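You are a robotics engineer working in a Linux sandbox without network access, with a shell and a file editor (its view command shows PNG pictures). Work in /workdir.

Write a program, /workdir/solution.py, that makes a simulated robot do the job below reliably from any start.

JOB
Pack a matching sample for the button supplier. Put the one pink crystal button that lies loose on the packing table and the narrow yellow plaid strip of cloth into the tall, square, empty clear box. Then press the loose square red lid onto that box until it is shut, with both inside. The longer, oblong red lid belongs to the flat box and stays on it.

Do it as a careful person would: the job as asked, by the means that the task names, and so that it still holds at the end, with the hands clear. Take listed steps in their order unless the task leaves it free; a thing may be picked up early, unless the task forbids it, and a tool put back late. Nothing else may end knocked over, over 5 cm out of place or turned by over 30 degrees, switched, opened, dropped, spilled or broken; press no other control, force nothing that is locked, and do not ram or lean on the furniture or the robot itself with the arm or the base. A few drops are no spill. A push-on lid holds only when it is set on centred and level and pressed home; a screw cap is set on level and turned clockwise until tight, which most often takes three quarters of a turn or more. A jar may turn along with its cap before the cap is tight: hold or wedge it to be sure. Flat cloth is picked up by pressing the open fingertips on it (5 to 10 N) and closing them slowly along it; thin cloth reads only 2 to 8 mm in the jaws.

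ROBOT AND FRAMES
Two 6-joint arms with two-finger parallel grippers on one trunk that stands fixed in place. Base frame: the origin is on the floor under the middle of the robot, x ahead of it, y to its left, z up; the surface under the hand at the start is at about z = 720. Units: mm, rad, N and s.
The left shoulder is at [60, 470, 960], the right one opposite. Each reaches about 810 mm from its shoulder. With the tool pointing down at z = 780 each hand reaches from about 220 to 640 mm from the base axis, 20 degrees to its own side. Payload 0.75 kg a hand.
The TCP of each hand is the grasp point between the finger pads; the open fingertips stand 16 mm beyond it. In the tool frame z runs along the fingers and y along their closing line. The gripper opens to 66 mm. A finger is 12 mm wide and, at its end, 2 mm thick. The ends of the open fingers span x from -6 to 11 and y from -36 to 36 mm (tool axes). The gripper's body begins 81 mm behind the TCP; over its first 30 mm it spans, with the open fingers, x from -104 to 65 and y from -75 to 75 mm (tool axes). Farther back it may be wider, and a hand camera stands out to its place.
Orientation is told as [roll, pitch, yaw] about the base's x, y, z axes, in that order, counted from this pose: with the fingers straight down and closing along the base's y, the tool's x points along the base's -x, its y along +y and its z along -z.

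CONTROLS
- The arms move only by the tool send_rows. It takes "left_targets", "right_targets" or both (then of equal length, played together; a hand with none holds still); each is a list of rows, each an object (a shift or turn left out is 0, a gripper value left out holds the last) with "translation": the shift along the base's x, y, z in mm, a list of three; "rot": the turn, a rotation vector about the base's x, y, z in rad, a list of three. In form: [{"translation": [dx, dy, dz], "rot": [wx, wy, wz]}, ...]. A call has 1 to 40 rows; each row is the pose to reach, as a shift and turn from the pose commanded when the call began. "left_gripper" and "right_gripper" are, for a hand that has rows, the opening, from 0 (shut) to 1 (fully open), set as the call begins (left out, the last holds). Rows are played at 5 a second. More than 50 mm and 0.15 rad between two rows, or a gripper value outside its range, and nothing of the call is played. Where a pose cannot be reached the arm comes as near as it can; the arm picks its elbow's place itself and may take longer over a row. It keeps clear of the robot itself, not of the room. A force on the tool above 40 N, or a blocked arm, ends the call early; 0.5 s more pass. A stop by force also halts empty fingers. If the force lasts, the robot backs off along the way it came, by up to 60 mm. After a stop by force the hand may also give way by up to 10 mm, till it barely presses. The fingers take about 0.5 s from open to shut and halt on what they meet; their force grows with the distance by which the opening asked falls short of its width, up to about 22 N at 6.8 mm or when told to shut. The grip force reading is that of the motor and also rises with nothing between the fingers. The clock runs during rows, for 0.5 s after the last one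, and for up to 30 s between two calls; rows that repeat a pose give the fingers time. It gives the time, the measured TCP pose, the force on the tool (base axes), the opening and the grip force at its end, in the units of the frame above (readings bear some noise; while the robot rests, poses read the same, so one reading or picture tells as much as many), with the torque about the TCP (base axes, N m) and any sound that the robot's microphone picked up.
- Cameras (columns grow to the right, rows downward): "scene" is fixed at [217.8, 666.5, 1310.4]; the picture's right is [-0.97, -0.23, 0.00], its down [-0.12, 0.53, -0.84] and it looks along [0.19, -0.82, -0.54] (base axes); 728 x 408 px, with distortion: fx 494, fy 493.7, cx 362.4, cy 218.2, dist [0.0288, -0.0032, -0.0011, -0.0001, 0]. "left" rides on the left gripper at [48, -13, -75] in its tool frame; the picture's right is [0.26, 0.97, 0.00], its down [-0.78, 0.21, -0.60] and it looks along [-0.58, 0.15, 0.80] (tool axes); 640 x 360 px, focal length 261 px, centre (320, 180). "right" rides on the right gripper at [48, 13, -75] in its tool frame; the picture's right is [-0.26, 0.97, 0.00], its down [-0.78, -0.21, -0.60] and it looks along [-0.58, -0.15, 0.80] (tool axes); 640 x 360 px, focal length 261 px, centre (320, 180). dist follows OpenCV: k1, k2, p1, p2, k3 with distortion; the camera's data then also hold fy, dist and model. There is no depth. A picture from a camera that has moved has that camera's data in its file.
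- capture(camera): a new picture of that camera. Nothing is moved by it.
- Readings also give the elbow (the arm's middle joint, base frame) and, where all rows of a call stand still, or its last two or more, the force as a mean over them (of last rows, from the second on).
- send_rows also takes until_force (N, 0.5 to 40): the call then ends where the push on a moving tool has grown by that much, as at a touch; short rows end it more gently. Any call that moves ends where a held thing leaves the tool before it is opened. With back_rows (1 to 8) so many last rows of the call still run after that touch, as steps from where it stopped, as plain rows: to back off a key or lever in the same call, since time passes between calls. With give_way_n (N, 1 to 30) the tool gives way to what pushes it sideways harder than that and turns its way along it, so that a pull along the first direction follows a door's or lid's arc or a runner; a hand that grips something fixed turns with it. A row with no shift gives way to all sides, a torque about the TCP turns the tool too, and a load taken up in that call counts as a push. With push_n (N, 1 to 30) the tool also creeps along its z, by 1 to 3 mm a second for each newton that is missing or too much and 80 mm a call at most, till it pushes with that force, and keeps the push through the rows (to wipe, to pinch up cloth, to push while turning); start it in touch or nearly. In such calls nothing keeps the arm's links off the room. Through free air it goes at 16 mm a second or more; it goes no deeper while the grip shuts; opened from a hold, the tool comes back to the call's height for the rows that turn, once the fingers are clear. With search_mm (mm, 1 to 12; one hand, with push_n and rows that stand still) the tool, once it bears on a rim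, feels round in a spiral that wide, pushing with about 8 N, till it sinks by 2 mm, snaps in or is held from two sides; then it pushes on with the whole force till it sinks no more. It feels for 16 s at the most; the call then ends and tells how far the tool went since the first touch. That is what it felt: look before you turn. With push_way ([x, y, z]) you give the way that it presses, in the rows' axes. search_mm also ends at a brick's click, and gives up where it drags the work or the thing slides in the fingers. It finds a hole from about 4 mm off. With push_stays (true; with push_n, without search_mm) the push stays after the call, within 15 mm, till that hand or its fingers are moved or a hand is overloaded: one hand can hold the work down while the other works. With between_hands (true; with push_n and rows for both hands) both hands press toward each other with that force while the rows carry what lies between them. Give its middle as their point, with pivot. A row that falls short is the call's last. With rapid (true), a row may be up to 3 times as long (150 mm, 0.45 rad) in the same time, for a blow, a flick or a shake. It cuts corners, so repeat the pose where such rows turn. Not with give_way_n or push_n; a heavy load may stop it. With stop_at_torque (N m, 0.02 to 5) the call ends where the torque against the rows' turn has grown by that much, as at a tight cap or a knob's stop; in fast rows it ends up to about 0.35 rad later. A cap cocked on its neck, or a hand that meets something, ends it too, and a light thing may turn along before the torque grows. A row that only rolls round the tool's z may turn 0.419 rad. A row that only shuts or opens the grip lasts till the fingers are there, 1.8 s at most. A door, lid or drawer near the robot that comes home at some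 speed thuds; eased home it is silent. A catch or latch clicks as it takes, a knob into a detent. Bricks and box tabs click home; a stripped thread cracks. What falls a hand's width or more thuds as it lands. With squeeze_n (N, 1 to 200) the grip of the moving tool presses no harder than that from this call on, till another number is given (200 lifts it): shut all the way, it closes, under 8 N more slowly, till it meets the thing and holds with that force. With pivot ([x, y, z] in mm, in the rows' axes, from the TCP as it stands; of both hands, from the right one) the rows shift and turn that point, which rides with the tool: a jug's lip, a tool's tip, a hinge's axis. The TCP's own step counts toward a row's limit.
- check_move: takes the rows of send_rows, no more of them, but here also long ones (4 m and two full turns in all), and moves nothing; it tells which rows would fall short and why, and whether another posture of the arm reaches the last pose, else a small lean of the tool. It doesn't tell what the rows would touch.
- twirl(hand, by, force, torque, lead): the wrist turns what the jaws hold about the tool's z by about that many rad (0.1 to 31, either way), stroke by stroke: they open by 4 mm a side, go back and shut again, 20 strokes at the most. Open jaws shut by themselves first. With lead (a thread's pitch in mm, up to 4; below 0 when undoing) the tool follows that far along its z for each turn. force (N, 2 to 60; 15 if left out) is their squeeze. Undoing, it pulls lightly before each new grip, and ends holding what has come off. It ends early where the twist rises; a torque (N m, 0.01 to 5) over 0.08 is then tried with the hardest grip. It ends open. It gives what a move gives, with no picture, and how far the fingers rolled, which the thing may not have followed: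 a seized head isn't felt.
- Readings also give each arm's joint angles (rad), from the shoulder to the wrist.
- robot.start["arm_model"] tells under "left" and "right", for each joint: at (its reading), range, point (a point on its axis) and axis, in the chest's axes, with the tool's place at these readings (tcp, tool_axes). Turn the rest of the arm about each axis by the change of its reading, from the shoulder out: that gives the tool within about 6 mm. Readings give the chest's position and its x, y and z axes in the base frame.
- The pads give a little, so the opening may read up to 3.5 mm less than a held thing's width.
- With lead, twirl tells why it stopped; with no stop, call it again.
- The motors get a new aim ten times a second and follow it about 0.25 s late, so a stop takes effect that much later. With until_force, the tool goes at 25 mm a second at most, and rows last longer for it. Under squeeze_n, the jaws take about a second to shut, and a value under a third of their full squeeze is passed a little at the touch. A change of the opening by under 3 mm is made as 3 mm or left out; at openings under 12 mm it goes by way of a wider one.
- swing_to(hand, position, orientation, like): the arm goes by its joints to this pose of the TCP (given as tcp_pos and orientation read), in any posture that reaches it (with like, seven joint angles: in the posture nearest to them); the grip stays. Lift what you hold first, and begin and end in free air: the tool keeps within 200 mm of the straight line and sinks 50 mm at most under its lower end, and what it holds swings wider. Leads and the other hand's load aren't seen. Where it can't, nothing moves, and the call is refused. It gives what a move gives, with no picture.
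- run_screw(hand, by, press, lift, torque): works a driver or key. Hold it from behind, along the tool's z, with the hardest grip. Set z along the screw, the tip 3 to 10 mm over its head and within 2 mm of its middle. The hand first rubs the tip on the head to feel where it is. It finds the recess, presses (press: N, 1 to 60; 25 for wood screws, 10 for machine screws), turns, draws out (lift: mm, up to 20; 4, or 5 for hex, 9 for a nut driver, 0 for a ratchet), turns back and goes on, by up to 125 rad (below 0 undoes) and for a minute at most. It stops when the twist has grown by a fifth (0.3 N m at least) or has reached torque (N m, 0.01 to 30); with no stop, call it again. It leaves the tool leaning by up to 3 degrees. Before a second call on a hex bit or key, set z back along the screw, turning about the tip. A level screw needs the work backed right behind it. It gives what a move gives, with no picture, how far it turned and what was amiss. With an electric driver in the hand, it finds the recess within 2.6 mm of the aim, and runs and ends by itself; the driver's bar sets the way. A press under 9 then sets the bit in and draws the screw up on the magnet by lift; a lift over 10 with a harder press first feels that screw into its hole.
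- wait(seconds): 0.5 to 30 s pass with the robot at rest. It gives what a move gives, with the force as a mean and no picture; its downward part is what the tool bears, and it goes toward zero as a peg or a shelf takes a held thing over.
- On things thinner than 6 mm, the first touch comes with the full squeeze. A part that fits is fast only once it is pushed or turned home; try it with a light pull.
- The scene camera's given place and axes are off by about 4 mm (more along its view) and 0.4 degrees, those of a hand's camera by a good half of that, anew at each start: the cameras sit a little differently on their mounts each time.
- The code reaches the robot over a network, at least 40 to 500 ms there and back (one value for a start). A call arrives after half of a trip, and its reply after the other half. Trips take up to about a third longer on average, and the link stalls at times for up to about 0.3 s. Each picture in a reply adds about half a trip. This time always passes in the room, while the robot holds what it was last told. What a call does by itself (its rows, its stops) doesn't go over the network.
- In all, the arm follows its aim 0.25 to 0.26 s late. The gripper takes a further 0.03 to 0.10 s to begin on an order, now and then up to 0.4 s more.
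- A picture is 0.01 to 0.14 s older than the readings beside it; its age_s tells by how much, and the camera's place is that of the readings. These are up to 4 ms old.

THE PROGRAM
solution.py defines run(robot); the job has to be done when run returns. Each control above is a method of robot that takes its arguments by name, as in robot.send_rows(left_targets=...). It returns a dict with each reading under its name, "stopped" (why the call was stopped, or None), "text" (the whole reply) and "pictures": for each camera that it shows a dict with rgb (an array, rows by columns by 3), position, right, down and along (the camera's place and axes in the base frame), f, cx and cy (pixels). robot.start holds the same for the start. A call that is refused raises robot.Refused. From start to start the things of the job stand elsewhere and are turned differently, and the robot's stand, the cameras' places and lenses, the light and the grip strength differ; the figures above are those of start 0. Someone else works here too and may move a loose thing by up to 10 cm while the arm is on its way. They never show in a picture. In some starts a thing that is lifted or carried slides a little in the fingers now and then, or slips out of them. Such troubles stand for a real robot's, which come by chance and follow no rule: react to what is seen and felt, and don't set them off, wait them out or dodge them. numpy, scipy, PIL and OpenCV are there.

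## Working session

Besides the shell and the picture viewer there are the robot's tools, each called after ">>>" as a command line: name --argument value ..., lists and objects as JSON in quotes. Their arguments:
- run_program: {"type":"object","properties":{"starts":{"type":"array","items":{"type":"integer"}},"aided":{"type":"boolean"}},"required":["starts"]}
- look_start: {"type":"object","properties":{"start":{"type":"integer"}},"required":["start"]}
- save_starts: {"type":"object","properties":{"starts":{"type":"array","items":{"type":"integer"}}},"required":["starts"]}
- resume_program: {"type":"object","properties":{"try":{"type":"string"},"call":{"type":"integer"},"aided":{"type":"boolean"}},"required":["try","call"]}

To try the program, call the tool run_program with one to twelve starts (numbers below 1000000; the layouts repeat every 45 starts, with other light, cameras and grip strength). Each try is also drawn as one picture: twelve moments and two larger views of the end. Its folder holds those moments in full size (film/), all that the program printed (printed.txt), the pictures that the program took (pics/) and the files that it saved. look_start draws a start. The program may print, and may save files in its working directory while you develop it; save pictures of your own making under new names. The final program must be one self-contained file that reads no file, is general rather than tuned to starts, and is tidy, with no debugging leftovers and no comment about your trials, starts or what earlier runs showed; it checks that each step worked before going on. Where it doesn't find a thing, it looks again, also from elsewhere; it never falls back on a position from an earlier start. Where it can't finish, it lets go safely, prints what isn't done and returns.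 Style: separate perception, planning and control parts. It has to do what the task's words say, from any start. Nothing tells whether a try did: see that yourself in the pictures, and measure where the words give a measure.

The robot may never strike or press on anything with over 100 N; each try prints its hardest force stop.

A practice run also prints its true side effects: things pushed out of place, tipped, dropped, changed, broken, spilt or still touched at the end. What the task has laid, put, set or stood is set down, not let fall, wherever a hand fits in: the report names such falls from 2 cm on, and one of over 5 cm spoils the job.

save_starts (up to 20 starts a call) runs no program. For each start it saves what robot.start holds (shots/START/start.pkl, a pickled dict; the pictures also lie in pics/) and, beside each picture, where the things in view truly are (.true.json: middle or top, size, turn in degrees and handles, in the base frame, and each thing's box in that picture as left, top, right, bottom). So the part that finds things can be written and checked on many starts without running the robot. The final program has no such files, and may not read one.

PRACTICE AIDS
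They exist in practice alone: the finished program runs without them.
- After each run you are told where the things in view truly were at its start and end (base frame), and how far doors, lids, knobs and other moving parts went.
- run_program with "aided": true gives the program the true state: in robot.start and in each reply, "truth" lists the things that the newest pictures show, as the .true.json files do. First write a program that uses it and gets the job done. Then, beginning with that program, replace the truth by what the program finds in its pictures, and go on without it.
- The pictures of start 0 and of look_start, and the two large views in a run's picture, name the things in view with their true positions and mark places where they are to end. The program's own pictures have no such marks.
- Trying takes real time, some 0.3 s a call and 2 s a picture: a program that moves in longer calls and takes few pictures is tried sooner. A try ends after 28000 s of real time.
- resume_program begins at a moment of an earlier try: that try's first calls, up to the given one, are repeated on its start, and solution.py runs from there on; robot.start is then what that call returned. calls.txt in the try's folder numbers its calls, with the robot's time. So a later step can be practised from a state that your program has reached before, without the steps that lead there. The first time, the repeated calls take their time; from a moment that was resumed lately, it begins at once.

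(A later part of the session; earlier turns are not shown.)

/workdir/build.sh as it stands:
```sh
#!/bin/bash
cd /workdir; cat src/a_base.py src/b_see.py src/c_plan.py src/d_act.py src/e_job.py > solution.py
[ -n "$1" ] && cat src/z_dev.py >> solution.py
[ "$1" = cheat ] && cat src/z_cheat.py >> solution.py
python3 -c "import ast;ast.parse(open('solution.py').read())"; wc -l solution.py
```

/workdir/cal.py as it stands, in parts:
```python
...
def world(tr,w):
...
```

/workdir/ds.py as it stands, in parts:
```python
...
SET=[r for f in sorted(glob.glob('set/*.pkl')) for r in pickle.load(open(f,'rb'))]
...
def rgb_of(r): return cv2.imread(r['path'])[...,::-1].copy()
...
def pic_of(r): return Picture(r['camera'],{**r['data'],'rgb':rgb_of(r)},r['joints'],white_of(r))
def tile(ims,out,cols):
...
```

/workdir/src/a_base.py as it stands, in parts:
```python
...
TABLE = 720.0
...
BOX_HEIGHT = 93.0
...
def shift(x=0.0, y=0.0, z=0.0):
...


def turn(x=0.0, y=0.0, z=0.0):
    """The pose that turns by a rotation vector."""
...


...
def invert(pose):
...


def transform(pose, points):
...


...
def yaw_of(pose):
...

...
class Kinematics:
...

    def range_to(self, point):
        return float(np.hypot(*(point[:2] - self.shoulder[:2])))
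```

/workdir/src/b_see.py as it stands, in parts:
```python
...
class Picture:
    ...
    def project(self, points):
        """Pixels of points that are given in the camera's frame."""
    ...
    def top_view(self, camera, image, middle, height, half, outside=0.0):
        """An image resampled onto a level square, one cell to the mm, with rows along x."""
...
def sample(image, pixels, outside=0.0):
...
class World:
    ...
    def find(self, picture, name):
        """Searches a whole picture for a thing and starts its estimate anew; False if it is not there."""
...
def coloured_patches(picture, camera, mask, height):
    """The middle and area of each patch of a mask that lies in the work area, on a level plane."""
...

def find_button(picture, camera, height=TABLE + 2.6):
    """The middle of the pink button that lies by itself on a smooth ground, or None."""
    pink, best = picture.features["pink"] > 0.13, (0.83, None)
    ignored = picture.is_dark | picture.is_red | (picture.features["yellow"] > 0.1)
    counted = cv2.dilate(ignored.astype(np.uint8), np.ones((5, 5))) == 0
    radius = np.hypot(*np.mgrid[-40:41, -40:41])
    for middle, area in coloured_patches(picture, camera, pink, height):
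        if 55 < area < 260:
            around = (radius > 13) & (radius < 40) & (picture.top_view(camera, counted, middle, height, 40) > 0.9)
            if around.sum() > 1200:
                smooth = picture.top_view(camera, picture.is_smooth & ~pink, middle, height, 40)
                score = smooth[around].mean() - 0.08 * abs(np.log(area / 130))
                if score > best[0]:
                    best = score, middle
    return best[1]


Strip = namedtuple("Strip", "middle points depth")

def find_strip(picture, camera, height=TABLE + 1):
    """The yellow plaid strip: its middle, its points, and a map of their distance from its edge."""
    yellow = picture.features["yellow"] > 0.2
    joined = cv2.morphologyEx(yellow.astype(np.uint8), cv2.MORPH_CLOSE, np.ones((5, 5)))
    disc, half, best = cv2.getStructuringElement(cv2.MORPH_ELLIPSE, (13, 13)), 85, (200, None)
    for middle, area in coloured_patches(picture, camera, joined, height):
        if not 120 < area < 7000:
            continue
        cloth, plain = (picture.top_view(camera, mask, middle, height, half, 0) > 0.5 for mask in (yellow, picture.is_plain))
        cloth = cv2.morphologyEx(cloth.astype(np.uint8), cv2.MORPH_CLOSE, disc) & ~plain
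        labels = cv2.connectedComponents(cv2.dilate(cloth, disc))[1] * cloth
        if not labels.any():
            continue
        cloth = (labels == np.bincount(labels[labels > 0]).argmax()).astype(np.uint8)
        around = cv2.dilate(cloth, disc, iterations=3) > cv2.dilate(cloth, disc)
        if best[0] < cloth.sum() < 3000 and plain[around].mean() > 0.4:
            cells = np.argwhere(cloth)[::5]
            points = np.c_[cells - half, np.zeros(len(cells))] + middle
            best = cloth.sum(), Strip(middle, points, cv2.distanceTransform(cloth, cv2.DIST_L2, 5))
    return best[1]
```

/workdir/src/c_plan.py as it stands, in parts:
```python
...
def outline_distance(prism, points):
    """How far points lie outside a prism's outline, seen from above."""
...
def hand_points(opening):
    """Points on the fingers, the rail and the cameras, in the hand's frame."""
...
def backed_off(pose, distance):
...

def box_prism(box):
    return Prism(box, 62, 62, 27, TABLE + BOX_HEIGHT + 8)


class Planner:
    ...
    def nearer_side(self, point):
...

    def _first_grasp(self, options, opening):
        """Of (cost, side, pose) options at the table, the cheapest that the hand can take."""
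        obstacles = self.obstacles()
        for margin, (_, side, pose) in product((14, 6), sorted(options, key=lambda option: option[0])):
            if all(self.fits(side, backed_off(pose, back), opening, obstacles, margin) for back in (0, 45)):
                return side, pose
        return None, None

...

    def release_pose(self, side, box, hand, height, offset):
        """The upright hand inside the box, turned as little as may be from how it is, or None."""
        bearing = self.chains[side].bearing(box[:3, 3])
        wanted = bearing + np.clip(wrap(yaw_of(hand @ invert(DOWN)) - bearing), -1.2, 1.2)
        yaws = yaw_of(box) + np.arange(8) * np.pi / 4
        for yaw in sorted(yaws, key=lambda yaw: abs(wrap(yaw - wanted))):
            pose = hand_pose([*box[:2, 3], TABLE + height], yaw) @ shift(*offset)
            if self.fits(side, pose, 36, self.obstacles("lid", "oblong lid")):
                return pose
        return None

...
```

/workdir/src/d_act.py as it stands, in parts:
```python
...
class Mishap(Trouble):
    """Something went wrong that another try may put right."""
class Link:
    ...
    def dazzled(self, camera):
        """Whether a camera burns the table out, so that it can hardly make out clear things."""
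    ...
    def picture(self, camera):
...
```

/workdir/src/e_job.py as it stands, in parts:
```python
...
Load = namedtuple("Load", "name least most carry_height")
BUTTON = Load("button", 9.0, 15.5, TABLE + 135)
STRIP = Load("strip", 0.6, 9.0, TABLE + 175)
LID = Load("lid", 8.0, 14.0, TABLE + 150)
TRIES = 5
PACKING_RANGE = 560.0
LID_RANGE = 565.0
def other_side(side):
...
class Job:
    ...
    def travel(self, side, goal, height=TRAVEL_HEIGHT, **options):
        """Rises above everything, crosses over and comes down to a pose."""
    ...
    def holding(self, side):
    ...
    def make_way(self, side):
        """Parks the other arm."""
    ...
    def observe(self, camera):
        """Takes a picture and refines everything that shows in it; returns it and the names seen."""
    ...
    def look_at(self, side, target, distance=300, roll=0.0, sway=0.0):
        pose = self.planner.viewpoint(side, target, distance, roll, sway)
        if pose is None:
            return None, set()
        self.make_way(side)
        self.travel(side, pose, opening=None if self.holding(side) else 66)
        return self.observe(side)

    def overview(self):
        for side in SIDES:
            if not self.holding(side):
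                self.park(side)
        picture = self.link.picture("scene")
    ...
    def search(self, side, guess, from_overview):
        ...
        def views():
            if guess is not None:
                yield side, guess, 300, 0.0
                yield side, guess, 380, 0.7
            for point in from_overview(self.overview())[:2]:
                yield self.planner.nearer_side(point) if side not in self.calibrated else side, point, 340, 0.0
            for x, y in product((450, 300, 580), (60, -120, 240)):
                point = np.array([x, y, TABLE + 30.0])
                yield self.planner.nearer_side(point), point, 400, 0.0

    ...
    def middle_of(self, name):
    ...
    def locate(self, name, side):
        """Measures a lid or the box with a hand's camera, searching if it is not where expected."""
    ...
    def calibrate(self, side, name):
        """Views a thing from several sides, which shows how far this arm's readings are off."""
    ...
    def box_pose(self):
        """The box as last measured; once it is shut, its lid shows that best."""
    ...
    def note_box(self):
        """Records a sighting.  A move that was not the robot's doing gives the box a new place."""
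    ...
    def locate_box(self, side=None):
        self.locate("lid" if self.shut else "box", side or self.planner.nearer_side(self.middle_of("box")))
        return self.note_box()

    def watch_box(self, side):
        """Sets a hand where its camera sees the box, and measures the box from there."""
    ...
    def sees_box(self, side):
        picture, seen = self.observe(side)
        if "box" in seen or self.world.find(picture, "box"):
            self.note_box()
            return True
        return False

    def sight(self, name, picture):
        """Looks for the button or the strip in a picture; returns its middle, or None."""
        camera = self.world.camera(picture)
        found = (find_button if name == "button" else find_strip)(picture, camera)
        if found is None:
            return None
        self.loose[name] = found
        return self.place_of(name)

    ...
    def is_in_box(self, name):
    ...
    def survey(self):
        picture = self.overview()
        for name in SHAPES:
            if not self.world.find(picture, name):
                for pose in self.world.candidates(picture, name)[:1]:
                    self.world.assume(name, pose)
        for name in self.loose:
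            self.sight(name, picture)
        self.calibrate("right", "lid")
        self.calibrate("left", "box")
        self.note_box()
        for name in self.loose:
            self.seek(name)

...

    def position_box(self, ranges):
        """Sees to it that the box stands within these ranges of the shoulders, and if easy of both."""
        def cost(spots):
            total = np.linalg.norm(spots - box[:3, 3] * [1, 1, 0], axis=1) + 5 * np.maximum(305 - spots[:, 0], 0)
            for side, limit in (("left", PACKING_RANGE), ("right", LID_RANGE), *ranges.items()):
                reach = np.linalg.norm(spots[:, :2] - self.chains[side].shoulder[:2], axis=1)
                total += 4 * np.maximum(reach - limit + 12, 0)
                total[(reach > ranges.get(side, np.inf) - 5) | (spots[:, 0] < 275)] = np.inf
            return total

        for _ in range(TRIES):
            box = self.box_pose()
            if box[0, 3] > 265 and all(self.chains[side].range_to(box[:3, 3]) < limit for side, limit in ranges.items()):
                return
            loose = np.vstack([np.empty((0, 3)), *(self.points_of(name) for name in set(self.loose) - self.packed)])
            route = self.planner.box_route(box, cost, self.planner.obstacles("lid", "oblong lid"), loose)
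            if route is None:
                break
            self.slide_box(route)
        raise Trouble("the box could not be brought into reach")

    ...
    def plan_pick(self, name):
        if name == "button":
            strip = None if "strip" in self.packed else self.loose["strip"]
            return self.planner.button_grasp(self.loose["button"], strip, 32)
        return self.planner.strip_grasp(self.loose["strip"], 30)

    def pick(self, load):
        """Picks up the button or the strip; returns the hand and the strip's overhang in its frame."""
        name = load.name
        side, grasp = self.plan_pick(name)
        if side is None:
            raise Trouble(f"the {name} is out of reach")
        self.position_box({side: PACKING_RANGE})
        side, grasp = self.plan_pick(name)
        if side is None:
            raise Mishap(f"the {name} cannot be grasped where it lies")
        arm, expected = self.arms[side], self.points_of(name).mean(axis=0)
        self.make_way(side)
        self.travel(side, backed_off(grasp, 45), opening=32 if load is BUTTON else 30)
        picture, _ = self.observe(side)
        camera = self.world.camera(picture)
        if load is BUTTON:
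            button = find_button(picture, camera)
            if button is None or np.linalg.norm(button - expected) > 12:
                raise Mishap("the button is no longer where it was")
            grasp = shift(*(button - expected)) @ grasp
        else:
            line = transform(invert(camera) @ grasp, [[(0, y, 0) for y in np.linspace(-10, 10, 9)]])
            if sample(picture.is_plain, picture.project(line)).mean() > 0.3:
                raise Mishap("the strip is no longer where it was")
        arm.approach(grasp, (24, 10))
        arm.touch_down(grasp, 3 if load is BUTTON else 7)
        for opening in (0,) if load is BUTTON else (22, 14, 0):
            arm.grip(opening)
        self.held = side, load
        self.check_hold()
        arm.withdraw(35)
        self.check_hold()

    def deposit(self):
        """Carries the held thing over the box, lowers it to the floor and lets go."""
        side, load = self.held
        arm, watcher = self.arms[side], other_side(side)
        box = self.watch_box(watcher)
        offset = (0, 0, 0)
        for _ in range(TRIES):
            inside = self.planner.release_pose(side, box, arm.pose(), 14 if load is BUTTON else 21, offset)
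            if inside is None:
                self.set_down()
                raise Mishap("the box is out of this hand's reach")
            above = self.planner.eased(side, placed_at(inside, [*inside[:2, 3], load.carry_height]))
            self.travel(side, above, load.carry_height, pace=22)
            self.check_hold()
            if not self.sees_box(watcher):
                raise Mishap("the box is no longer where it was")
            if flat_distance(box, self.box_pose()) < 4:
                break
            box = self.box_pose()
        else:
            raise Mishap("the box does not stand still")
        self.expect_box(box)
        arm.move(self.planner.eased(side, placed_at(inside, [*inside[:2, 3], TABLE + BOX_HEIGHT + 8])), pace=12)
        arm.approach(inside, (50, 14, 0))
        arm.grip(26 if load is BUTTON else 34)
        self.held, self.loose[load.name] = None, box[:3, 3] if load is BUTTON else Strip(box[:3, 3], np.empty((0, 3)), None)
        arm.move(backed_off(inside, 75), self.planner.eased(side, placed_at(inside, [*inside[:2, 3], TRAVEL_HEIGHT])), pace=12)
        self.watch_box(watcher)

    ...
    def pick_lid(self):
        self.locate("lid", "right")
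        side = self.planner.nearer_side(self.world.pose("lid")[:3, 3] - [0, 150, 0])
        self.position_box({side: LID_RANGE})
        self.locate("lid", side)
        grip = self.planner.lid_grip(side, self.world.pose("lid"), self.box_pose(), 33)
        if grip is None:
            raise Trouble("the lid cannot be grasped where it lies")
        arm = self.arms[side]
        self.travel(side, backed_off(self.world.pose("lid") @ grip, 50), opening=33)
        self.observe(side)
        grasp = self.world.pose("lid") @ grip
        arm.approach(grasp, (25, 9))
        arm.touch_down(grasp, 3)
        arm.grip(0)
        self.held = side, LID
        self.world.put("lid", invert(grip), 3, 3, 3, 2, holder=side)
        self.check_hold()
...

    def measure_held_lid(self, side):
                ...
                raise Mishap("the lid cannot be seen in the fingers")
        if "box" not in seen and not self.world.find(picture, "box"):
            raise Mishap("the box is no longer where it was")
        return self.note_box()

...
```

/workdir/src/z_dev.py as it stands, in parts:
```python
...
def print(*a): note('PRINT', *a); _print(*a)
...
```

```bash
cd /workdir && cat > t17.py <<'E'
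exec(open('ds.py').read())
P=[];N=[];ims=[]
for r in SET:
    if r['shut'] or r['held']: continue
    p=pic_of(r); x=find_strip(p,r['pose']); t=np.array(r['truth']['strip']['centre'])
    if x is None: continue
    px=p.project(transform(invert(r['pose']),x.points))[None]; y=sample(p.features['yellow'],px)[0]; g=sample(p.grey,px)[0]
    cloth=x.depth>0; disc=cv2.getStructuringElement(cv2.MORPH_ELLIPSE,(13,13)); ar=cv2.dilate(cloth.astype(np.uint8),disc,iterations=3)>cv2.dilate(cloth.astype(np.uint8),disc)
    pl=p.top_view(r['pose'],p.is_plain&p.is_smooth,x.middle,721,85)[ar].mean()
    f=[np.percentile(y,75),np.median(g),len(x.points)*5,x.depth.max(),pl]
    good=np.hypot(*(x.points.mean(0)-t)[:2])<45; (P if good else N).append(f)
    if not good and len(ims)<5 and len(N)%4==0:
        c=px[0].mean(0).astype(int); im=cv2.copyMakeBorder(rgb_of(r)[...,::-1],60,60,60,60,0)[c[1]:c[1]+120,c[0]:c[0]+120]; ims.append(cv2.resize(im,(240,240)))
print(np.percentile(P,[0,2,10,50,90,100],axis=0)); print(np.percentile(N,[0,10,50,90,100],axis=0)); tile(ims,'v/a.png',5)
E
python3 t17.py
```

```text
[[   0.25    0.26  210.      4.2     0.25]
 [   0.34    0.3   305.      5.1     0.38]
 [   0.38    0.39  600.      7.1     0.57]
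 [   0.46    0.51 1382.5     7.99    0.84]
 [   0.48    0.6  1660.      9.2     1.  ]
 [   0.49    0.72 1860.     11.98    1.  ]]
[[   0.23    0.36  235.      3.6     0.06]
 [   0.23    0.38  412.      4.72    0.13]
 [   0.24    0.42  575.      6.      0.23]
 [   0.25    0.46 1059.      8.28    0.34]
 [   0.29    0.5  1270.     10.      0.39]]
```

View /workdir/v/a.png

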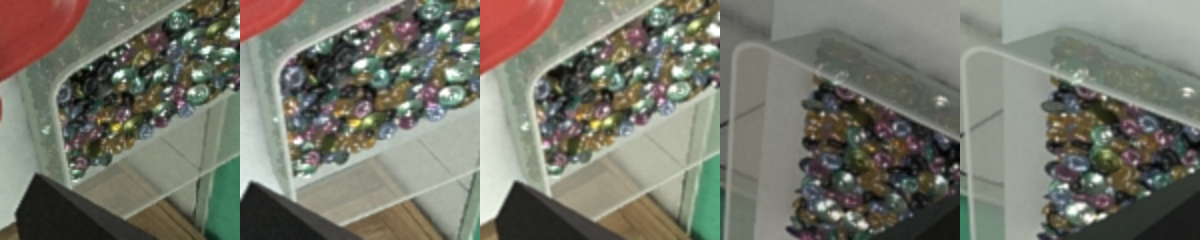

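```bash
cd /workdir && cat > sub.py <<'E'
def sub(path,pairs):
    s=open(path).read()
    for a,b in pairs:
        assert s.count(a)==1,(path,a,s.count(a)); s=s.replace(a,b)
    open(path,'w').write(s)
def between(path,a,b,new):
    s=open(path).read(); i=s.index(a); j=s.index(b,i+1) if b else len(s); open(path,'w').write(s[:i]+new+s[j:])
E
python3 - <<'E'
from sub import *
between('src/b_see.py','def find_strip',None,'''def find_strip(picture, camera, height=TABLE + 1):
    """The yellow plaid strip: its middle, its points, and a map of their distance from its edge."""
    yellow = picture.features["yellow"]
    joined = cv2.morphologyEx((yellow > 0.2).astype(np.uint8), cv2.MORPH_CLOSE, np.ones((5, 5)))
    disc, half, best = cv2.getStructuringElement(cv2.MORPH_ELLIPSE, (13, 13)), 85, (200, None)
    for middle, area in coloured_patches(picture, camera, joined, height):
        if not 120 < area < 7000:
            continue
        colour, plain, smooth = (picture.top_view(camera, image, middle, height, half)
                                 for image in (yellow, picture.is_plain, picture.is_smooth))
        cloth = cv2.morphologyEx((colour > 0.2).astype(np.uint8), cv2.MORPH_CLOSE, disc) & (plain < 0.5)
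        labels = cv2.connectedComponents(cv2.dilate(cloth, disc))[1] * cloth
        if not labels.any():
            continue
        cloth = (labels == np.bincount(labels[labels > 0]).argmax()).astype(np.uint8)
        around = cv2.dilate(cloth, disc, iterations=3) > cv2.dilate(cloth, disc)
        merit = np.percentile(colour[cloth > 0], 75) + 0.4 * np.mean((plain * smooth)[around])
        if best[0] < cloth.sum() < 3000 and merit > 0.47:
            cells = np.argwhere(cloth)[::5]
            points = np.c_[cells - half, np.zeros(len(cells))] + middle
            best = cloth.sum(), Strip(middle, points, cv2.distanceTransform(cloth, cv2.DIST_L2, 5))
    return best[1]


''')
sub('src/b_see.py',[('def find_button(picture, camera, height=TABLE + 2.6):','def find_button(picture, camera, expected=None, height=TABLE + 2.6):'),
('''                if score > best[0]:
                    best = score, middle''','''                if expected is not None and np.linalg.norm(middle - expected) < 60:
                    score += 0.3
                if score > best[0]:
                    best = score, middle''')])
sub('src/c_plan.py',[
('''    def _first_grasp(self, options, opening):
        """Of (cost, side, pose) options at the table, the cheapest that the hand can take."""
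        obstacles = self.obstacles()
        for margin, (_, side, pose) in product((14, 6), sorted(options, key=lambda option: option[0])):
''','''    def _first_grasp(self, options, opening):
        """Of (cost, side, pose) options at the table, the cheapest; at need one that the box is in the way of."""
        rooms = (self.obstacles(), 14), (self.obstacles(), 8), (self.obstacles("lid", "oblong lid"), 6)
        for (obstacles, margin), (_, side, pose) in product(rooms, sorted(options, key=lambda option: option[0])):
'''),
('''def box_prism(box):''','''def room_needed(grasp, opening):
    """Points, low enough to meet the box, that the hand passes on its way into a grasp."""
    points = np.vstack([transform(backed_off(grasp, back), hand_points(opening)) for back in (0, 45)])
    return points[points[:, 2] < TABLE + BOX_HEIGHT + 7]


def box_prism(box):'''),
('''    def release_pose(self, side, box, hand, height, offset):''','''    def release_pose(self, side, box, hand, height):'''),
(''' yaw) @ shift(*offset)''',''' yaw)'''),
])
sub('src/e_job.py',[
('''                yield side, guess, 300, 0.0
                yield side, guess, 380, 0.7
''','''                yield side, guess, 300, 0.0
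                yield side, guess, 380, 0.7
                yield other_side(side), guess, 340, 0.0
'''),
('''        self.make_way(side)
        self.travel(side, pose, opening=None if self.holding(side) else 66)
        return self.observe(side)''','''        self.make_way(side)
        self.travel(side, pose, opening=None if self.holding(side) else 66)
        return self.observe(side)

    def eye_for_box(self, side):
        """This hand, unless only the other one's camera can make out the open box."""
        swap = self.link.dazzled(side) and not self.link.dazzled(other_side(side)) and not self.shut
        return other_side(side) if swap and self.held is None else side'''),
('''        self.locate("lid" if self.shut else "box", side or self.planner.nearer_side(self.middle_of("box")))''',
'''        side = self.eye_for_box(side or self.planner.nearer_side(self.middle_of("box")))
        self.locate("lid" if self.shut else "box", side)'''),
('''        picture, seen = self.observe(side)
        if "box" in seen or self.world.find(picture, "box"):
            self.note_box()
            return True
        return False
''','''        return self.shows_box(*self.observe(side))

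    def shows_box(self, picture, seen):
        """Notes where a picture shows the box; False if it should show there and does not."""
        if "box" in seen or self.world.find(picture, "box"):
            self.note_box()
            return True
        return self.link.dazzled(picture.camera)
'''),
('''        if "box" not in seen and not self.world.find(picture, "box"):
            raise Mishap("the box is no longer where it was")
        return self.note_box()''','''        if not self.shows_box(picture, seen):
            raise Mishap("the box is no longer where it was")
        return self.box_pose()'''),
('''        found = (find_button if name == "button" else find_strip)(picture, camera)
''','''        found = find_button(picture, camera, self.loose[name]) if name == "button" else find_strip(picture, camera)
'''),
('''        self.calibrate("right", "lid")
        self.calibrate("left", "box")
''','''        self.calibrate("right", "lid")
        self.calibrate("left", "lid")
        self.calibrate(self.eye_for_box("left"), "box")
'''),
('''    def position_box(self, ranges):
        """Sees to it that the box stands within these ranges of the shoulders, and if easy of both."""
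        def cost(spots):
            total = np.linalg.norm(spots - box[:3, 3] * [1, 1, 0], axis=1) + 5 * np.maximum(305 - spots[:, 0], 0)
            for side, limit in (("left", PACKING_RANGE), ("right", LID_RANGE), *ranges.items()):
                reach = np.linalg.norm(spots[:, :2] - self.chains[side].shoulder[:2], axis=1)
                total += 4 * np.maximum(reach - limit + 12, 0)
                total[(reach > ranges.get(side, np.inf) - 5) | (spots[:, 0] < 275)] = np.inf
            return total

        for _ in range(TRIES):
            box = self.box_pose()
            if box[0, 3] > 265 and all(self.chains[side].range_to(box[:3, 3]) < limit for side, limit in ranges.items()):
                return
''','''    def position_box(self, side, limit, needed):
        """Sees to it that the box stands within range of a shoulder and clear of the needed points."""
        def margin(spots):
            gaps = outline_distance(box_prism(turn(z=yaw_of(box))), needed - spots[:, None]).min(axis=1, initial=99)
            return np.min([gaps - 4, limit - self.chains[side].range_to(spots), spots[:, 0] - 265], axis=0)

        def cost(spots):
            total = np.linalg.norm(spots - box[:3, 3] * [1, 1, 0], axis=1) + 5 * np.maximum(305 - spots[:, 0], 0)
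            for hand, handy in (("left", PACKING_RANGE), ("right", LID_RANGE)):
                total += 4 * np.maximum(self.chains[hand].range_to(spots) - handy + 12, 0)
            return np.where(margin(spots) > 10, total, np.inf)

        for _ in range(TRIES):
            box = self.box_pose()
            if margin(box[None, :3, 3])[0] > 0:
                return
'''),
('''        self.position_box({side: PACKING_RANGE})
        side, grasp = self.plan_pick(name)
        if side is None:
            raise Mishap(f"the {name} cannot be grasped where it lies")
''','''        self.position_box(side, PACKING_RANGE, room_needed(grasp, 32))
'''),
('button = find_button(picture, camera)\n','button = find_button(picture, camera, expected)\n'),
('for opening in (0,) if load is BUTTON','for opening in (20, 0) if load is BUTTON'),
('''        offset = (0, 0, 0)
''',''),
('else 21, offset)','else 21)'),
('self.position_box({side: LID_RANGE})','self.position_box(side, LID_RANGE, np.empty((0, 3)))'),
('''        arm = self.arms[side]
        self.travel(side, backed_off(self.world.pose("lid") @ grip, 50), opening=33)''','''        arm = self.arms[side]
        self.watch_box(other_side(side))
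        self.travel(side, backed_off(self.world.pose("lid") @ grip, 50), opening=33)'''),
('LID = Load("lid", 8.0, 14.0, TABLE + 150)','LID = Load("lid", 8.0, 14.0, TABLE + 135)'),
])
sub('src/a_base.py',[('''    def range_to(self, point):
        return float(np.hypot(*(point[:2] - self.shoulder[:2])))''','''    def range_to(self, points):
        return np.linalg.norm(points[..., :2] - self.shoulder[:2], axis=-1)''')])
E
python3 t16.py; ./build.sh dev
```

```text
345 [('29:9r', array([ 532., -225.]))] ['0:11r(565)', '1:62r(434)', '11:82l(338)', '37:74r(427)', '16:30l(316)', '16:89r(433)', '29:13r(520)', '29:62r(428)', '38:78r(434)', '41:75r(425)', '43:11r(546)', '43:89r(430)', '6:77r(428)'] []
1712 solution.py
```

```bash
cd /workdir && python3 - <<'E'
from sub import *
sub('src/e_job.py',[('''        found = find_button(picture, camera, self.loose[name]) if name == "button" else find_strip(picture, camera)
''','''        if name == "button":
            found = find_button(picture, camera, self.loose[name] if self.is_in_box(name) else None)
        else:
            found = find_strip(picture, camera)
''')])
E
./build.sh dev
```

```text
1715 solution.py
```

>>> run_program --starts '[30,39,11,2,7]' --aided true

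```text
start 30: the program ran to its end; ended at 438 s after 210 calls; force stops 0; side effects: none; picture: runs/025_start30/film.png
truly, at the start (base frame, mm): crystal button middle [209.0, 87.0, 723.0], turned -146.0 degrees; tall lidded box middle [496.0, 101.0, 766.0], turned 61.0 degrees; plaid strip middle [426.0, 247.0, 721.0], its own corners [[383.0, 273.0, 721.0], [416.0, 204.0, 724.0], [451.0, 218.0, 721.0], [445.0, 254.0, 721.0]], 100% lying open; lid middle [397.0, -130.0, 791.0], turned -90.0 degrees; lid middle [440.0, -120.0, 779.0], turned 0.0 degrees; flat button box middle [440.0, -120.0, 750.0], turned 0.0 degrees; lilac crystal button middle [552.0, 237.0, 723.0], turned -6.0 degrees; lilac crystal button middle [564.0, 212.0, 723.0], turned 26.0 degrees; lilac crystal button middle [566.0, 230.0, 723.0], turned 5.0 degrees; square tub middle [590.0, -280.0, 754.0], turned -90.0 degrees; lilac crystal button middle [578.0, 218.0, 723.0], turned 86.0 degrees; lilac crystal button middle [567.0, 247.0, 723.0], turned -76.0 degrees; small zip bag middle [584.0, 237.0, 724.0], its own corners [[532.0, 246.0, 725.0], [556.0, 192.0, 725.0], [637.0, 228.0, 722.0], [612.0, 282.0, 721.0]], 100% lying open; lilac crystal button middle [586.0, 237.0, 723.0], turned -86.0 degrees; lilac crystal button middle [581.0, 251.0, 723.0], turned -36.0 degrees; lilac crystal button middle [595.0, 225.0, 723.0], turned -28.0 degrees
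truly, at the end (base frame, mm): tall lidded box middle [504.0, 95.0, 766.0], turned 61.0 degrees; oblong tub middle [502.0, 493.0, 745.0], turned -87.0 degrees; lid middle [440.0, -122.0, 779.0], turned 1.0 degrees; narrow zip bag middle [581.0, 375.0, 722.0], its own corners [[541.0, 405.0, 721.0], [537.0, 351.0, 722.0], [617.0, 345.0, 723.0], [621.0, 400.0, 721.0]], 100% lying open; flat button box middle [440.0, -122.0, 750.0], turned 1.0 degrees; lid middle [504.0, 95.0, 813.0], turned 61.0 degrees; lilac crystal button middle [552.0, 237.0, 723.0], turned -6.0 degrees; square tub middle [590.0, -280.0, 754.0], turned -90.0 degrees; lilac crystal button middle [567.0, 247.0, 723.0], turned -76.0 degrees; lilac crystal button middle [566.0, 230.0, 723.0], turned 5.0 degrees; lilac crystal button middle [581.0, 251.0, 723.0], turned -36.0 degrees
Trying again: the left hand was stopped: stopped in row 12 (left hand): the held thing left the tool; the commanded pose is now the measured one.
Done: the box is packed and shut.

start 39: the program ran to its end; ended at 451 s after 227 calls; force stops 0; side effects: none; picture: runs/025_start39/film.png
truly, at the start (base frame, mm): crystal button middle [197.0, 226.0, 723.0], turned 113.0 degrees; tall lidded box middle [320.0, 100.0, 766.0], turned 150.0 degrees; plaid strip middle [426.0, 247.0, 721.0], its own corners [[383.0, 273.0, 721.0], [416.0, 204.0, 724.0], [451.0, 218.0, 721.0], [445.0, 254.0, 721.0]], 100% lying open; lid middle [397.0, -130.0, 791.0], turned -90.0 degrees; lid middle [440.0, -120.0, 779.0], turned 0.0 degrees; flat button box middle [440.0, -120.0, 750.0], turned 0.0 degrees; square tub middle [590.0, -280.0, 754.0], turned -90.0 degrees
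truly, at the end (base frame, mm): tall lidded box middle [326.0, 98.0, 766.0], turned 151.0 degrees; lilac crystal button middle [475.0, 434.0, 728.0], turned 84.0 degrees; lilac crystal button middle [474.0, 449.0, 728.0], turned 55.0 degrees; lilac crystal button middle [484.0, 424.0, 729.0], turned 42.0 degrees; lilac crystal button middle [489.0, 437.0, 729.0], turned -66.0 degrees; lilac crystal button middle [488.0, 450.0, 730.0], turned 84.0 degrees; crystal button middle [473.0, 484.0, 727.0], turned -24.0 degrees; lilac crystal button middle [498.0, 426.0, 732.0], turned -13.0 degrees; narrow zip bag of seven lilac buttons middle [504.0, 438.0, 735.0], its own corners [[457.0, 461.0, 730.0], [460.0, 409.0, 729.0], [553.0, 414.0, 738.0], [549.0, 467.0, 739.0]], 100% lying open; crystal button middle [474.0, 499.0, 727.0], turned -37.0 degrees; lilac crystal button middle [501.0, 445.0, 732.0], turned -43.0 degrees; lilac crystal button middle [501.0, 480.0, 733.0], turned -53.0 degrees; crystal button middle [491.0, 484.0, 727.0], turned 5.0 degrees; lilac crystal button middle [507.0, 432.0, 727.0], turned -59.0 degrees; narrow zip bag of eight lilac buttons middle [500.0, 492.0, 734.0], its own corners [[547.0, 468.0, 728.0], [544.0, 521.0, 729.0], [452.0, 516.0, 738.0], [455.0, 463.0, 737.0]], 100% lying open; lilac crystal button middle [499.0, 494.0, 733.0], turned -33.0 degrees
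Trying again: the right hand was stopped: stopped in row 19 (right hand): the held thing left the tool; the commanded pose is now the measured one.
Done: the box is packed and shut.

start 11: the program ran to its end; ended at 355 s after 203 calls; force stops 0; side effects: none; picture: runs/025_start11/film.png
truly, at the start (base frame, mm): crystal button middle [302.0, 30.0, 723.0], turned 128.0 degrees; tall lidded box middle [596.0, -19.0, 766.0], turned 78.0 degrees; plaid strip middle [476.0, 197.0, 721.0], its own corners [[433.0, 223.0, 721.0], [466.0, 154.0, 724.0], [501.0, 168.0, 721.0], [495.0, 204.0, 721.0]], 100% lying open; lid middle [447.0, -180.0, 791.0], turned -90.0 degrees; lid middle [490.0, -170.0, 779.0], turned 0.0 degrees; flat button box middle [490.0, -170.0, 750.0], turned 0.0 degrees; lilac crystal button middle [603.0, 187.0, 723.0], turned -6.0 degrees; lilac crystal button middle [614.0, 161.0, 723.0], turned 26.0 degrees; lilac crystal button middle [616.0, 180.0, 723.0], turned 4.0 degrees; lilac crystal button middle [617.0, 196.0, 723.0], turned -76.0 degrees; lilac crystal button middle [628.0, 168.0, 723.0], turned 86.0 degrees; small zip bag middle [634.0, 187.0, 724.0], its own corners [[582.0, 196.0, 725.0], [606.0, 142.0, 725.0], [687.0, 177.0, 722.0], [662.0, 232.0, 721.0]], 100% lying open; lilac crystal button middle [636.0, 187.0, 723.0], turned -86.0 degrees; lilac crystal button middle [631.0, 201.0, 723.0], turned -36.0 degrees; lilac crystal button middle [645.0, 175.0, 723.0], turned -28.0 degrees
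truly, at the end (base frame, mm): tall lidded box middle [603.0, -16.0, 766.0], turned 80.0 degrees; oblong tub middle [552.0, 442.0, 745.0], turned -87.0 degrees; lid middle [489.0, -171.0, 779.0], turned 1.0 degrees; flat button box middle [489.0, -171.0, 750.0], turned 1.0 degrees
Trying again: the right hand met something on its way down.
Done: the box is packed and shut.

start 2: the program ran to its end; ended at 295 s after 189 calls; force stops 0; side effects: none; picture: runs/025_start2/film.png
truly, at the start (base frame, mm): crystal button middle [335.0, 68.0, 723.0], turned 110.0 degrees; tall lidded box middle [521.0, 65.0, 766.0], turned 4.0 degrees; plaid strip middle [426.0, 247.0, 721.0], its own corners [[383.0, 273.0, 721.0], [416.0, 204.0, 724.0], [451.0, 218.0, 721.0], [445.0, 254.0, 721.0]], 100% lying open; lid middle [397.0, -130.0, 791.0], turned -90.0 degrees; lid middle [440.0, -120.0, 779.0], turned 0.0 degrees; flat button box middle [440.0, -120.0, 750.0], turned 0.0 degrees; lilac crystal button middle [553.0, 237.0, 723.0], turned -6.0 degrees; lilac crystal button middle [564.0, 211.0, 723.0], turned 26.0 degrees; lilac crystal button middle [566.0, 230.0, 723.0], turned 4.0 degrees; lilac crystal button middle [567.0, 246.0, 723.0], turned -76.0 degrees; lilac crystal button middle [578.0, 218.0, 723.0], turned 86.0 degrees; small zip bag middle [584.0, 237.0, 724.0], its own corners [[532.0, 246.0, 725.0], [556.0, 192.0, 725.0], [637.0, 227.0, 722.0], [612.0, 282.0, 721.0]], 100% lying open; lilac crystal button middle [581.0, 251.0, 723.0], turned -36.0 degrees; lilac crystal button middle [586.0, 237.0, 723.0], turned -86.0 degrees; lilac crystal button middle [595.0, 225.0, 723.0], turned -28.0 degrees; lilac crystal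 button middle [484.0, 424.0, 729.0], turned 42.0 degrees
truly, at the end (base frame, mm): tall lidded box middle [521.0, 59.0, 766.0], turned 5.0 degrees; plaid strip middle [517.0, 47.0, 728.0], its own corners [[495.0, 67.0, 724.0], [486.0, 19.0, 728.0], [524.0, 12.0, 725.0], [537.0, 48.0, 725.0]], 100% lying open; lilac crystal button middle [475.0, 434.0, 728.0], turned 84.0 degrees; lilac crystal button middle [474.0, 449.0, 728.0], turned 55.0 degrees; lilac crystal button middle [484.0, 424.0, 729.0], turned 42.0 degrees; lilac crystal button middle [489.0, 437.0, 729.0], turned -66.0 degrees; lilac crystal button middle [488.0, 450.0, 730.0], turned 84.0 degrees; crystal button middle [473.0, 484.0, 727.0], turned -24.0 degrees; lilac crystal button middle [498.0, 426.0, 732.0], turned -13.0 degrees; narrow zip bag of seven lilac buttons middle [504.0, 438.0, 735.0], its own corners [[457.0, 461.0, 730.0], [460.0, 409.0, 729.0], [553.0, 414.0, 738.0], [549.0, 467.0, 739.0]], 100% lying open; crystal button middle [474.0, 499.0, 727.0], turned -37.0 degrees; lilac crystal button middle [501.0, 445.0, 732.0], turned -43.0 degrees; lilac crystal button middle [501.0, 480.0, 733.0], turned -53.0 degrees; crystal button middle [491.0, 484.0, 727.0], turned 5.0 degrees; lilac crystal button middle [507.0, 432.0, 727.0], turned -59.0 degrees; narrow zip bag of eight lilac buttons middle [500.0, 492.0, 734.0], its own corners [[547.0, 468.0, 728.0], [544.0, 521.0, 729.0], [452.0, 516.0, 738.0], [455.0, 463.0, 737.0]], 100% lying open
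Done: the box is packed and shut.

start 7: the program ran to its end; ended at 452 s after 246 calls; force stops 0; side effects: none; picture: runs/025_start7/film.png
truly, at the start (base frame, mm): crystal button middle [397.0, 56.0, 723.0], turned -106.0 degrees; tall lidded box middle [501.0, 70.0, 766.0], turned -6.0 degrees; plaid strip middle [426.0, 197.0, 721.0], its own corners [[383.0, 223.0, 721.0], [416.0, 154.0, 724.0], [451.0, 168.0, 721.0], [445.0, 204.0, 721.0]], 100% lying open; lid middle [397.0, -180.0, 791.0], turned -90.0 degrees; lid middle [440.0, -170.0, 779.0], turned 0.0 degrees; flat button box middle [440.0, -170.0, 750.0], turned 0.0 degrees; lilac crystal button middle [552.0, 187.0, 723.0], turned -6.0 degrees; lilac crystal button middle [564.0, 162.0, 723.0], turned 26.0 degrees; lilac crystal button middle [566.0, 180.0, 723.0], turned 5.0 degrees; lilac crystal button middle [567.0, 197.0, 723.0], turned -76.0 degrees; lilac crystal button middle [578.0, 168.0, 723.0], turned 86.0 degrees; small zip bag middle [584.0, 187.0, 724.0], its own corners [[532.0, 196.0, 725.0], [556.0, 142.0, 725.0], [637.0, 178.0, 722.0], [612.0, 232.0, 721.0]], 100% lying open; lilac crystal button middle [581.0, 201.0, 723.0], turned -36.0 degrees; lilac crystal button middle [484.0, 374.0, 729.0], turned 42.0 degrees; lilac crystal button middle [586.0, 187.0, 723.0], turned -86.0 degrees; lilac crystal button middle [475.0, 384.0, 728.0], turned 84.0 degrees
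truly, at the end (base frame, mm): crystal button middle [492.0, 68.0, 727.0], turned -123.0 degrees; tall lidded box middle [502.0, 68.0, 766.0], turned -6.0 degrees; plaid strip middle [494.0, 61.0, 728.0], its own corners [[483.0, 79.0, 724.0], [454.0, 50.0, 727.0], [485.0, 28.0, 725.0], [512.0, 54.0, 725.0]], 100% lying open; lilac crystal button middle [474.0, 399.0, 728.0], turned 55.0 degrees; lilac crystal button middle [475.0, 384.0, 728.0], turned 84.0 degrees; crystal button middle [473.0, 434.0, 727.0], turned -24.0 degrees; crystal button middle [474.0, 449.0, 727.0], turned -37.0 degrees; lilac crystal button middle [484.0, 374.0, 729.0], turned 42.0 degrees; lilac crystal button middle [488.0, 400.0, 730.0], turned 84.0 degrees; lilac crystal button middle [489.0, 387.0, 729.0], turned -66.0 degrees; lilac crystal button middle [472.0, 484.0, 728.0], turned -72.0 degrees; lilac crystal button middle [498.0, 376.0, 732.0], turned -13.0 degrees; narrow zip bag of seven lilac buttons middle [504.0, 388.0, 735.0], its own corners [[457.0, 411.0, 730.0], [460.0, 359.0, 729.0], [553.0, 364.0, 738.0], [549.0, 417.0, 739.0]], 100% lying open; crystal button middle [491.0, 434.0, 727.0], turned 5.0 degrees; lilac crystal button middle [501.0, 395.0, 732.0], turned -43.0 degrees; lilac crystal button middle [501.0, 430.0, 733.0], turned -53.0 degrees
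Trying again: the right hand was stopped: stopped in row 7 (right hand): the held thing left the tool; the commanded pose is now the measured one.
Trying again: the right hand met something on its way down.
Trying again: the right hand met something on its way down.
Trying again: the lid is not in the fingers.
Not done: the lid is not shut; the lid cannot be grasped where it lies.
```

```bash
cd /workdir && cat > ctx.sh <<'E'
#!/bin/bash
# ctx.sh RUN pattern before after [width]
f=$(ls -d /workdir/runs/$1 /workdir/runs/$1* 2>/dev/null|head -1)/events.txt
grep -B${3:-6} -A${4:-6} -m${6:-1} "$2" $f | sed -E 's/ +/ /g; s/\[ /[/g; s/ \]/]/g; s/\.0([],]| )/\1/g; s/, /,/g; s/\. / /g; s/\.\]/]/g' | cut -c1-${5:-190}
E
chmod +x ctx.sh; ./ctx.sh 025_start7 '!!' 12 75 200
```

```text
 mv #141 r [451.4 -176.8 810.9] miss [0 0.2 -0.1] op 32.9 F [1.4,1.7,6.4] str 474 
 mv #142 r [452.4 -176.6 807.9] miss [-1 -0.1 -0.7] op 32.9 F [-13.7,-9.2,3.2] str 475 touch
 mv #143 r [452.4 -176.6 805.9] miss [-1 -0.1 -0.2] op 32.9 F [0.6,0.3,4.9] str 474 touch
 mv #144 r [452.4 -176.6 803.9] miss [-0.7 0.2 -0] op 32.9 F [0.4,-0.3,5.5] str 474 touch
 mv #145 r [452.4 -176.6 801.9] miss [-0.1 -0.5 0.5] op 32.9 F [1.2,0.7,8.3] str 474 touch
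 mv #146 r [452.4 -176.6 799.9] miss [0.5 0 2.6] op 33.2 F [2.4,2.8,11.2] str 474 touch
 grip r 0 -> 10.8
 mv #148 r [452.6 -177.4 818.6] miss [-1.1 -0.7 -2.8] op 10.8 F [-0.5,-1.9,-9.8] str 474 
 mv #149 r [452.4 -176.6 855] miss [-0.1 0.1 0.6] op 10.8 F [-0.4,-1.4,-9.8] str 483 
== set_lid_on #149 t=250.5
 mv #150 l [280.5 247.2 946.7] miss [-1 -1.5 3.9] op 65.6 F [1.2,1.1,-8.9] str 268 
 see #151 left lid:0.97/0.77/1 obl:0.85/0.73/1 box:0.85/0.72/1 box[340 8.3 719.9] y85 t0 T[341,4,766] y-6 t0 lid[397.8 -178.3 844.4] y2 t6.6 T[395,-180,845] y-90 t7
 !! None stopped in row 7 (right hand): the held thing left the tool; the commanded pose is now the measured one
PRINT Trying again: the right hand was stopped: stopped in row 7 (right hand): the held thing left the tool; the commanded pose is now the measured one.
== recover #152 t=254.3
 grip r 26 -> 25.9
== close_box #153 t=255.5
== pick_lid #153 t=255.5
 mv #154 l [290 400 1000] miss [-1.8 -4.6 -10.7] op 65.6 F [-10.9,3,-7.1] str 355 
 mv #155 r [310.6 -136.5 1040.7] miss [-0 -1.2 -2] op 65.9 F [0.9,-1.5,-9.1] str 517 
 see #156 right lid:0.49/0.36/95 obl:0.96/0.78/3 box:0.96/0.66/4 box[340.4 8.4 719.9] y85 t0 T[341,4,766] y-6 t0
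 find lid right False lid:0.68/0.68/8 lid:0.42/0.32/3 lid:0.62/0.47/4 lid:0.16/0.08/2 lid:0.43/0.26/2 
 mv #157 r [340.5 -187.7 1115.2] miss [1.9 2.3 -1.9] op 65.9 F [-12.3,-12.2,-13] str 547 
 see #158 right lid:0.14/0.09/32 obl:1.00/0.94/2 box:0.95/0.85/3 box[340.6 8.5 719.9] y85 t0 T[341,4,766] y-6 t0
 find lid right False lid:0.65/0.51/2 lid:0.69/0.69/10 lid:0.75/0.75/7 lid:0.78/0.78/13 lid:0.65/0.37/4 
 mv #159 r [290 -400 1000] miss [-1.3 -3.1 3.9] op 65.9 F [11.7,3.8,5.6] str 355 
 mv #160 l [284.8 12.7 1049.5] miss [-2.7 -4.6 -7.1] op 65.6 F [-10.2,20.8,-10.4] str 544 
 see #161 left lid:- obl:1.00/1.00/0 box:0.97/0.33/2 box[340.7 8.3 719.9] y85 t0 T[341,4,766] y-6 t0
 find lid left False lid:0.75/0.74/9 lid:- lid:0.86/0.85/17 lid:0.60/0.60/7 lid:0.57/0.31/3 
 mv #162 l [290 400 1000] miss [-2.1 3.1 7] op 65.6 F [12.8,-5.2,3.7] str 355 
 mv #164 r [285.6 -170.4 955.2] miss [-5.3 2.4 -8.9] op 65.9 F [-7.9,-12,-3.6] str 435 
 see #165 right lid:0.15/0.13/31 obl:0.96/0.47/0 box:0.96/0.50/0 box[340.7 8.4 719.9] y85 t0 T[341,4,766] y-6 t0
 find lid right False lid:0.29/0.10/3 lid:0.51/0.35/2 lid:0.52/0.25/2 lid:0.51/0.26/4 lid:0.39/0.18/1 
 mv #166 r [292.9 -169.6 986.2] miss [0.1 0.3 3.1] op 65.9 F [-0.4,0.8,-8.9] str 456 
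 see #167 right lid:0.16/0.14/30 obl:0.96/0.62/1 box:0.98/0.48/0 box[340.8 8.4 719.9] y85 t0 T[341,4,766] y-6 t0
 find lid right True lid:0.23/0.20/3 lid:- lid:0.81/0.49/1 lid:0.37/0.31/1 lid:0.47/0.28/2 lid:0.81/0.49/1 [373.6 -114.8 735.4]
== position_box #167 t=299.4 right
 mv #168 r [321.9 -151.8 928.4] miss [0.6 -1.1 -2.9] op 65.9 F [-6.2,-6.1,1.8] str 457 
 see #169 right lid:0.85/0.39/1 obl:0.96/0.71/4 box:1.00/0.43/1 box[341 8.5 719.9] y85 t0 T[341,4,766] y-6 t0 lid[374.7 -114.8 734.8] y-15 t6.7 T[345,-118,764] y-132 t36
 mv #170 l [281.5 247.2 946.4] miss [-6.1 -0.4 -9.5] op 65.6 F [2.1,2,8.5] str 268 
 see #171 left lid:0.23/0.18/15 obl:0.92/0.69/1 box:0.84/0.51/0 box[340.9 8.6 719.9] y85 t0 T[341,4,766] y-6 t0
 mv #172 r [321.1 -106.5 790.7] miss [-1.2 0.6 2.2] op 32.9 F [4.3,2.1,5.2] str 434 
 see #173 right lid:- obl:- box:0.94/0.41/1 box[341.1 8.6 719.9] y85 t0 T[341,4,766] y-6 t0
 mv #174 r [321.6 -103.6 765.8] miss [-1.2 0.5 -0.8] op 32.9 F [0.1,1.4,7.4] str 435 
 mv #175 r [321.8 -101.7 750] miss [1.6 6.5 10] op 32.1 F [-10,-11.1,19.4] str 436 
PRINT Trying again: the right hand met something on its way down.
== recover #175 t=315.0
 grip r 32.1 -> 32.4
 mv #177 r [322.4 -100.2 799.6] miss [-0.8 -6.4 -11.6] op 32.9 F [7.2,11.2,-8.2] str 436 
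 mv #178 r [321.6 -106.5 855] miss [0.9 -1 -0.3] op 32.9 F [-0.6,-0.9,-10.4] str 446 
== close_box #178 t=319.6
== pick_lid #178 t=319.6
 mv #179 l [290 400 1000] miss [-1.2 -4.6 0.4] op 65.6 F [1.9,0,-10.6] str 355 
 mv #180 r [323 -151.7 927.9] miss [1.4 -0.1 0.8] op 65.9 F [-0.2,0.7,-9.5] str 457 
 see #181 right lid:0.66/0.31/8 obl:0.65/0.48/3 box:0.90/0.48/2 box[341 8.7 719.9] y85 t0 T[341,4,766] y-6 t0
 find lid right False lid:- lid:0.42/0.39/7 lid:0.41/0.41/7 lid:0.80/0.43/3 lid:0.35/0.14/1 
 mv #182 r [350.5 -204 1002.6] miss [-0.9 -1 0.7] op 65.9 F [-0.8,0.7,-9.6] str 474 
 see #183 right lid:0.42/0.27/2 obl:0.74/0.70/5 box:0.97/0.87/1 box[340.9 8.7 720] y85 t0 T[341,4,766] y-6 t0
 find lid right False lid:0.34/0.28/0 lid:0.38/0.22/0 lid:0.65/0.28/3 lid:0.49/0.34/4 lid:0.67/0.30/2 
 mv #184 r [290 -400 1000] miss [2.1 0.2 5] op 65.9 F [11.7,3.2,3] str 355 
 mv #185 l [311.9 -30.6 953.3] miss [-5.8 -3 -16.5] op 65.6 F [-12.1,27.8,-5.9] str 575 
 see #186 left lid:0.26/0.11/16 obl:0.97/0.84/1 box:0.90/0.36/3 box[340.8 8.9 720] y85 t0 T[341,4,766] y-6 t0
 find lid left False lid:- lid:- lid:0.80/0.80/23 lid:0.70/0.70/17 lid:0.46/0.46/4 
 mv #187 l [290 400 1000] miss [-1 3.5 6.8] op 65.6 F [12.2,-5.1,3.5] str 355 
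 mv #189 r [288.4 -177.4 955.3] miss [-4.5 0.9 -9] op 65.9 F [-7.3,-11.9,-4.4] str 432 
 see #190 right lid:0.65/0.36/7 obl:0.90/0.57/1 box:0.94/0.45/2 box[340.8 9 720] y85 t0 T[341,4,766] y-6 t0
 find lid right False lid:0.41/0.29/4 lid:0.35/0.24/2 lid:0.55/0.33/4 lid:0.39/0.22/1 lid:0.49/0.26/1 
 mv #191 r [295.9 -176.6 986.4] miss [-1 1.1 1.3] op 65.9 F [-0.6,1.2,-10.1] str 453 
 see #192 right lid:0.68/0.41/4 obl:0.92/0.69/8 box:0.57/0.28/1 lid[374.8 -115.4 734] y-16 t9.2 T[348,-123,764] y-133 t36
== position_box #192 t=361.4 right
 mv #193 r [322.7 -152.7 927.2] miss [0.2 1 -2.9] op 65.9 F [-10.3,-10.7,-1.1] str 456 
 see #194 right lid:0.85/0.39/3 obl:0.90/0.66/5 box:0.37/0.17/0 lid[375 -115.7 733.8] y-16 t9.8 T[348,-123,764] y-133 t36
 mv #195 l [281.5 247.8 946.2] miss [-4.2 -0.7 -7.6] op 65.6 F [2.9,2.5,8] str 268 
 see #196 left lid:0.23/0.16/3 obl:0.91/0.67/1 box:0.89/0.56/2 box[340.7 9 720] y85 t0 T[341,4,766] y-6 t0
 mv #197 r [321.1 -110 789.7] miss [-2 -2.8 0.9] op 32.9 F [2.9,2.9,6.1] str 421 
 see #198 right lid:- obl:- box:0.69/0.32/3 box[340.7 9.1 720] y85 t0 T[341,4,766] y-6 t0
 mv #199 r [321.6 -105.8 765.2] miss [1.7 -0.5 -0.6] op 32.9 F [-7.3,-11.5,6] str 423 
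 mv #200 r [321.9 -103.1 749.5] miss [-0.8 7 8.5] op 32.4 F [-10,-9.3,12.8] str 425 
PRINT Trying again: the right hand met something on its way down.
== recover #200 t=372.3
 grip r 32.4 -> 32.4
 mv #202 r [320.3 -103.3 797.3] miss [1.3 -4.8 -6.6] op 32.9 F [8.7,12.9,-7.7] str 424 
 mv #203 r [321.6 -108.1 855] miss [0.6 0 -1.4] op 32.9 F [-1.1,-0.8,-10.2] str 434 
== close_box #203 t=377.1
== pick_lid #203 t=377.1
 mv #204 l [290 400 1000] miss [-3.6 -4.7 1.3] op 65.6 F [1.8,-0.3,-9.6] str 355 
 mv #205 r [322.9 -152.8 926.9] miss [0.8 1.2 1.6] op 65.9 F [-0.8,1.1,-9.7] str 456 
 see #206 right lid:0.75/0.35/5 obl:0.57/0.43/4 box:0.22/0.12/0 lid[374.8 -115.7 733.5] y-16 t10.3 T[349,-126,763] y-132 t36
```

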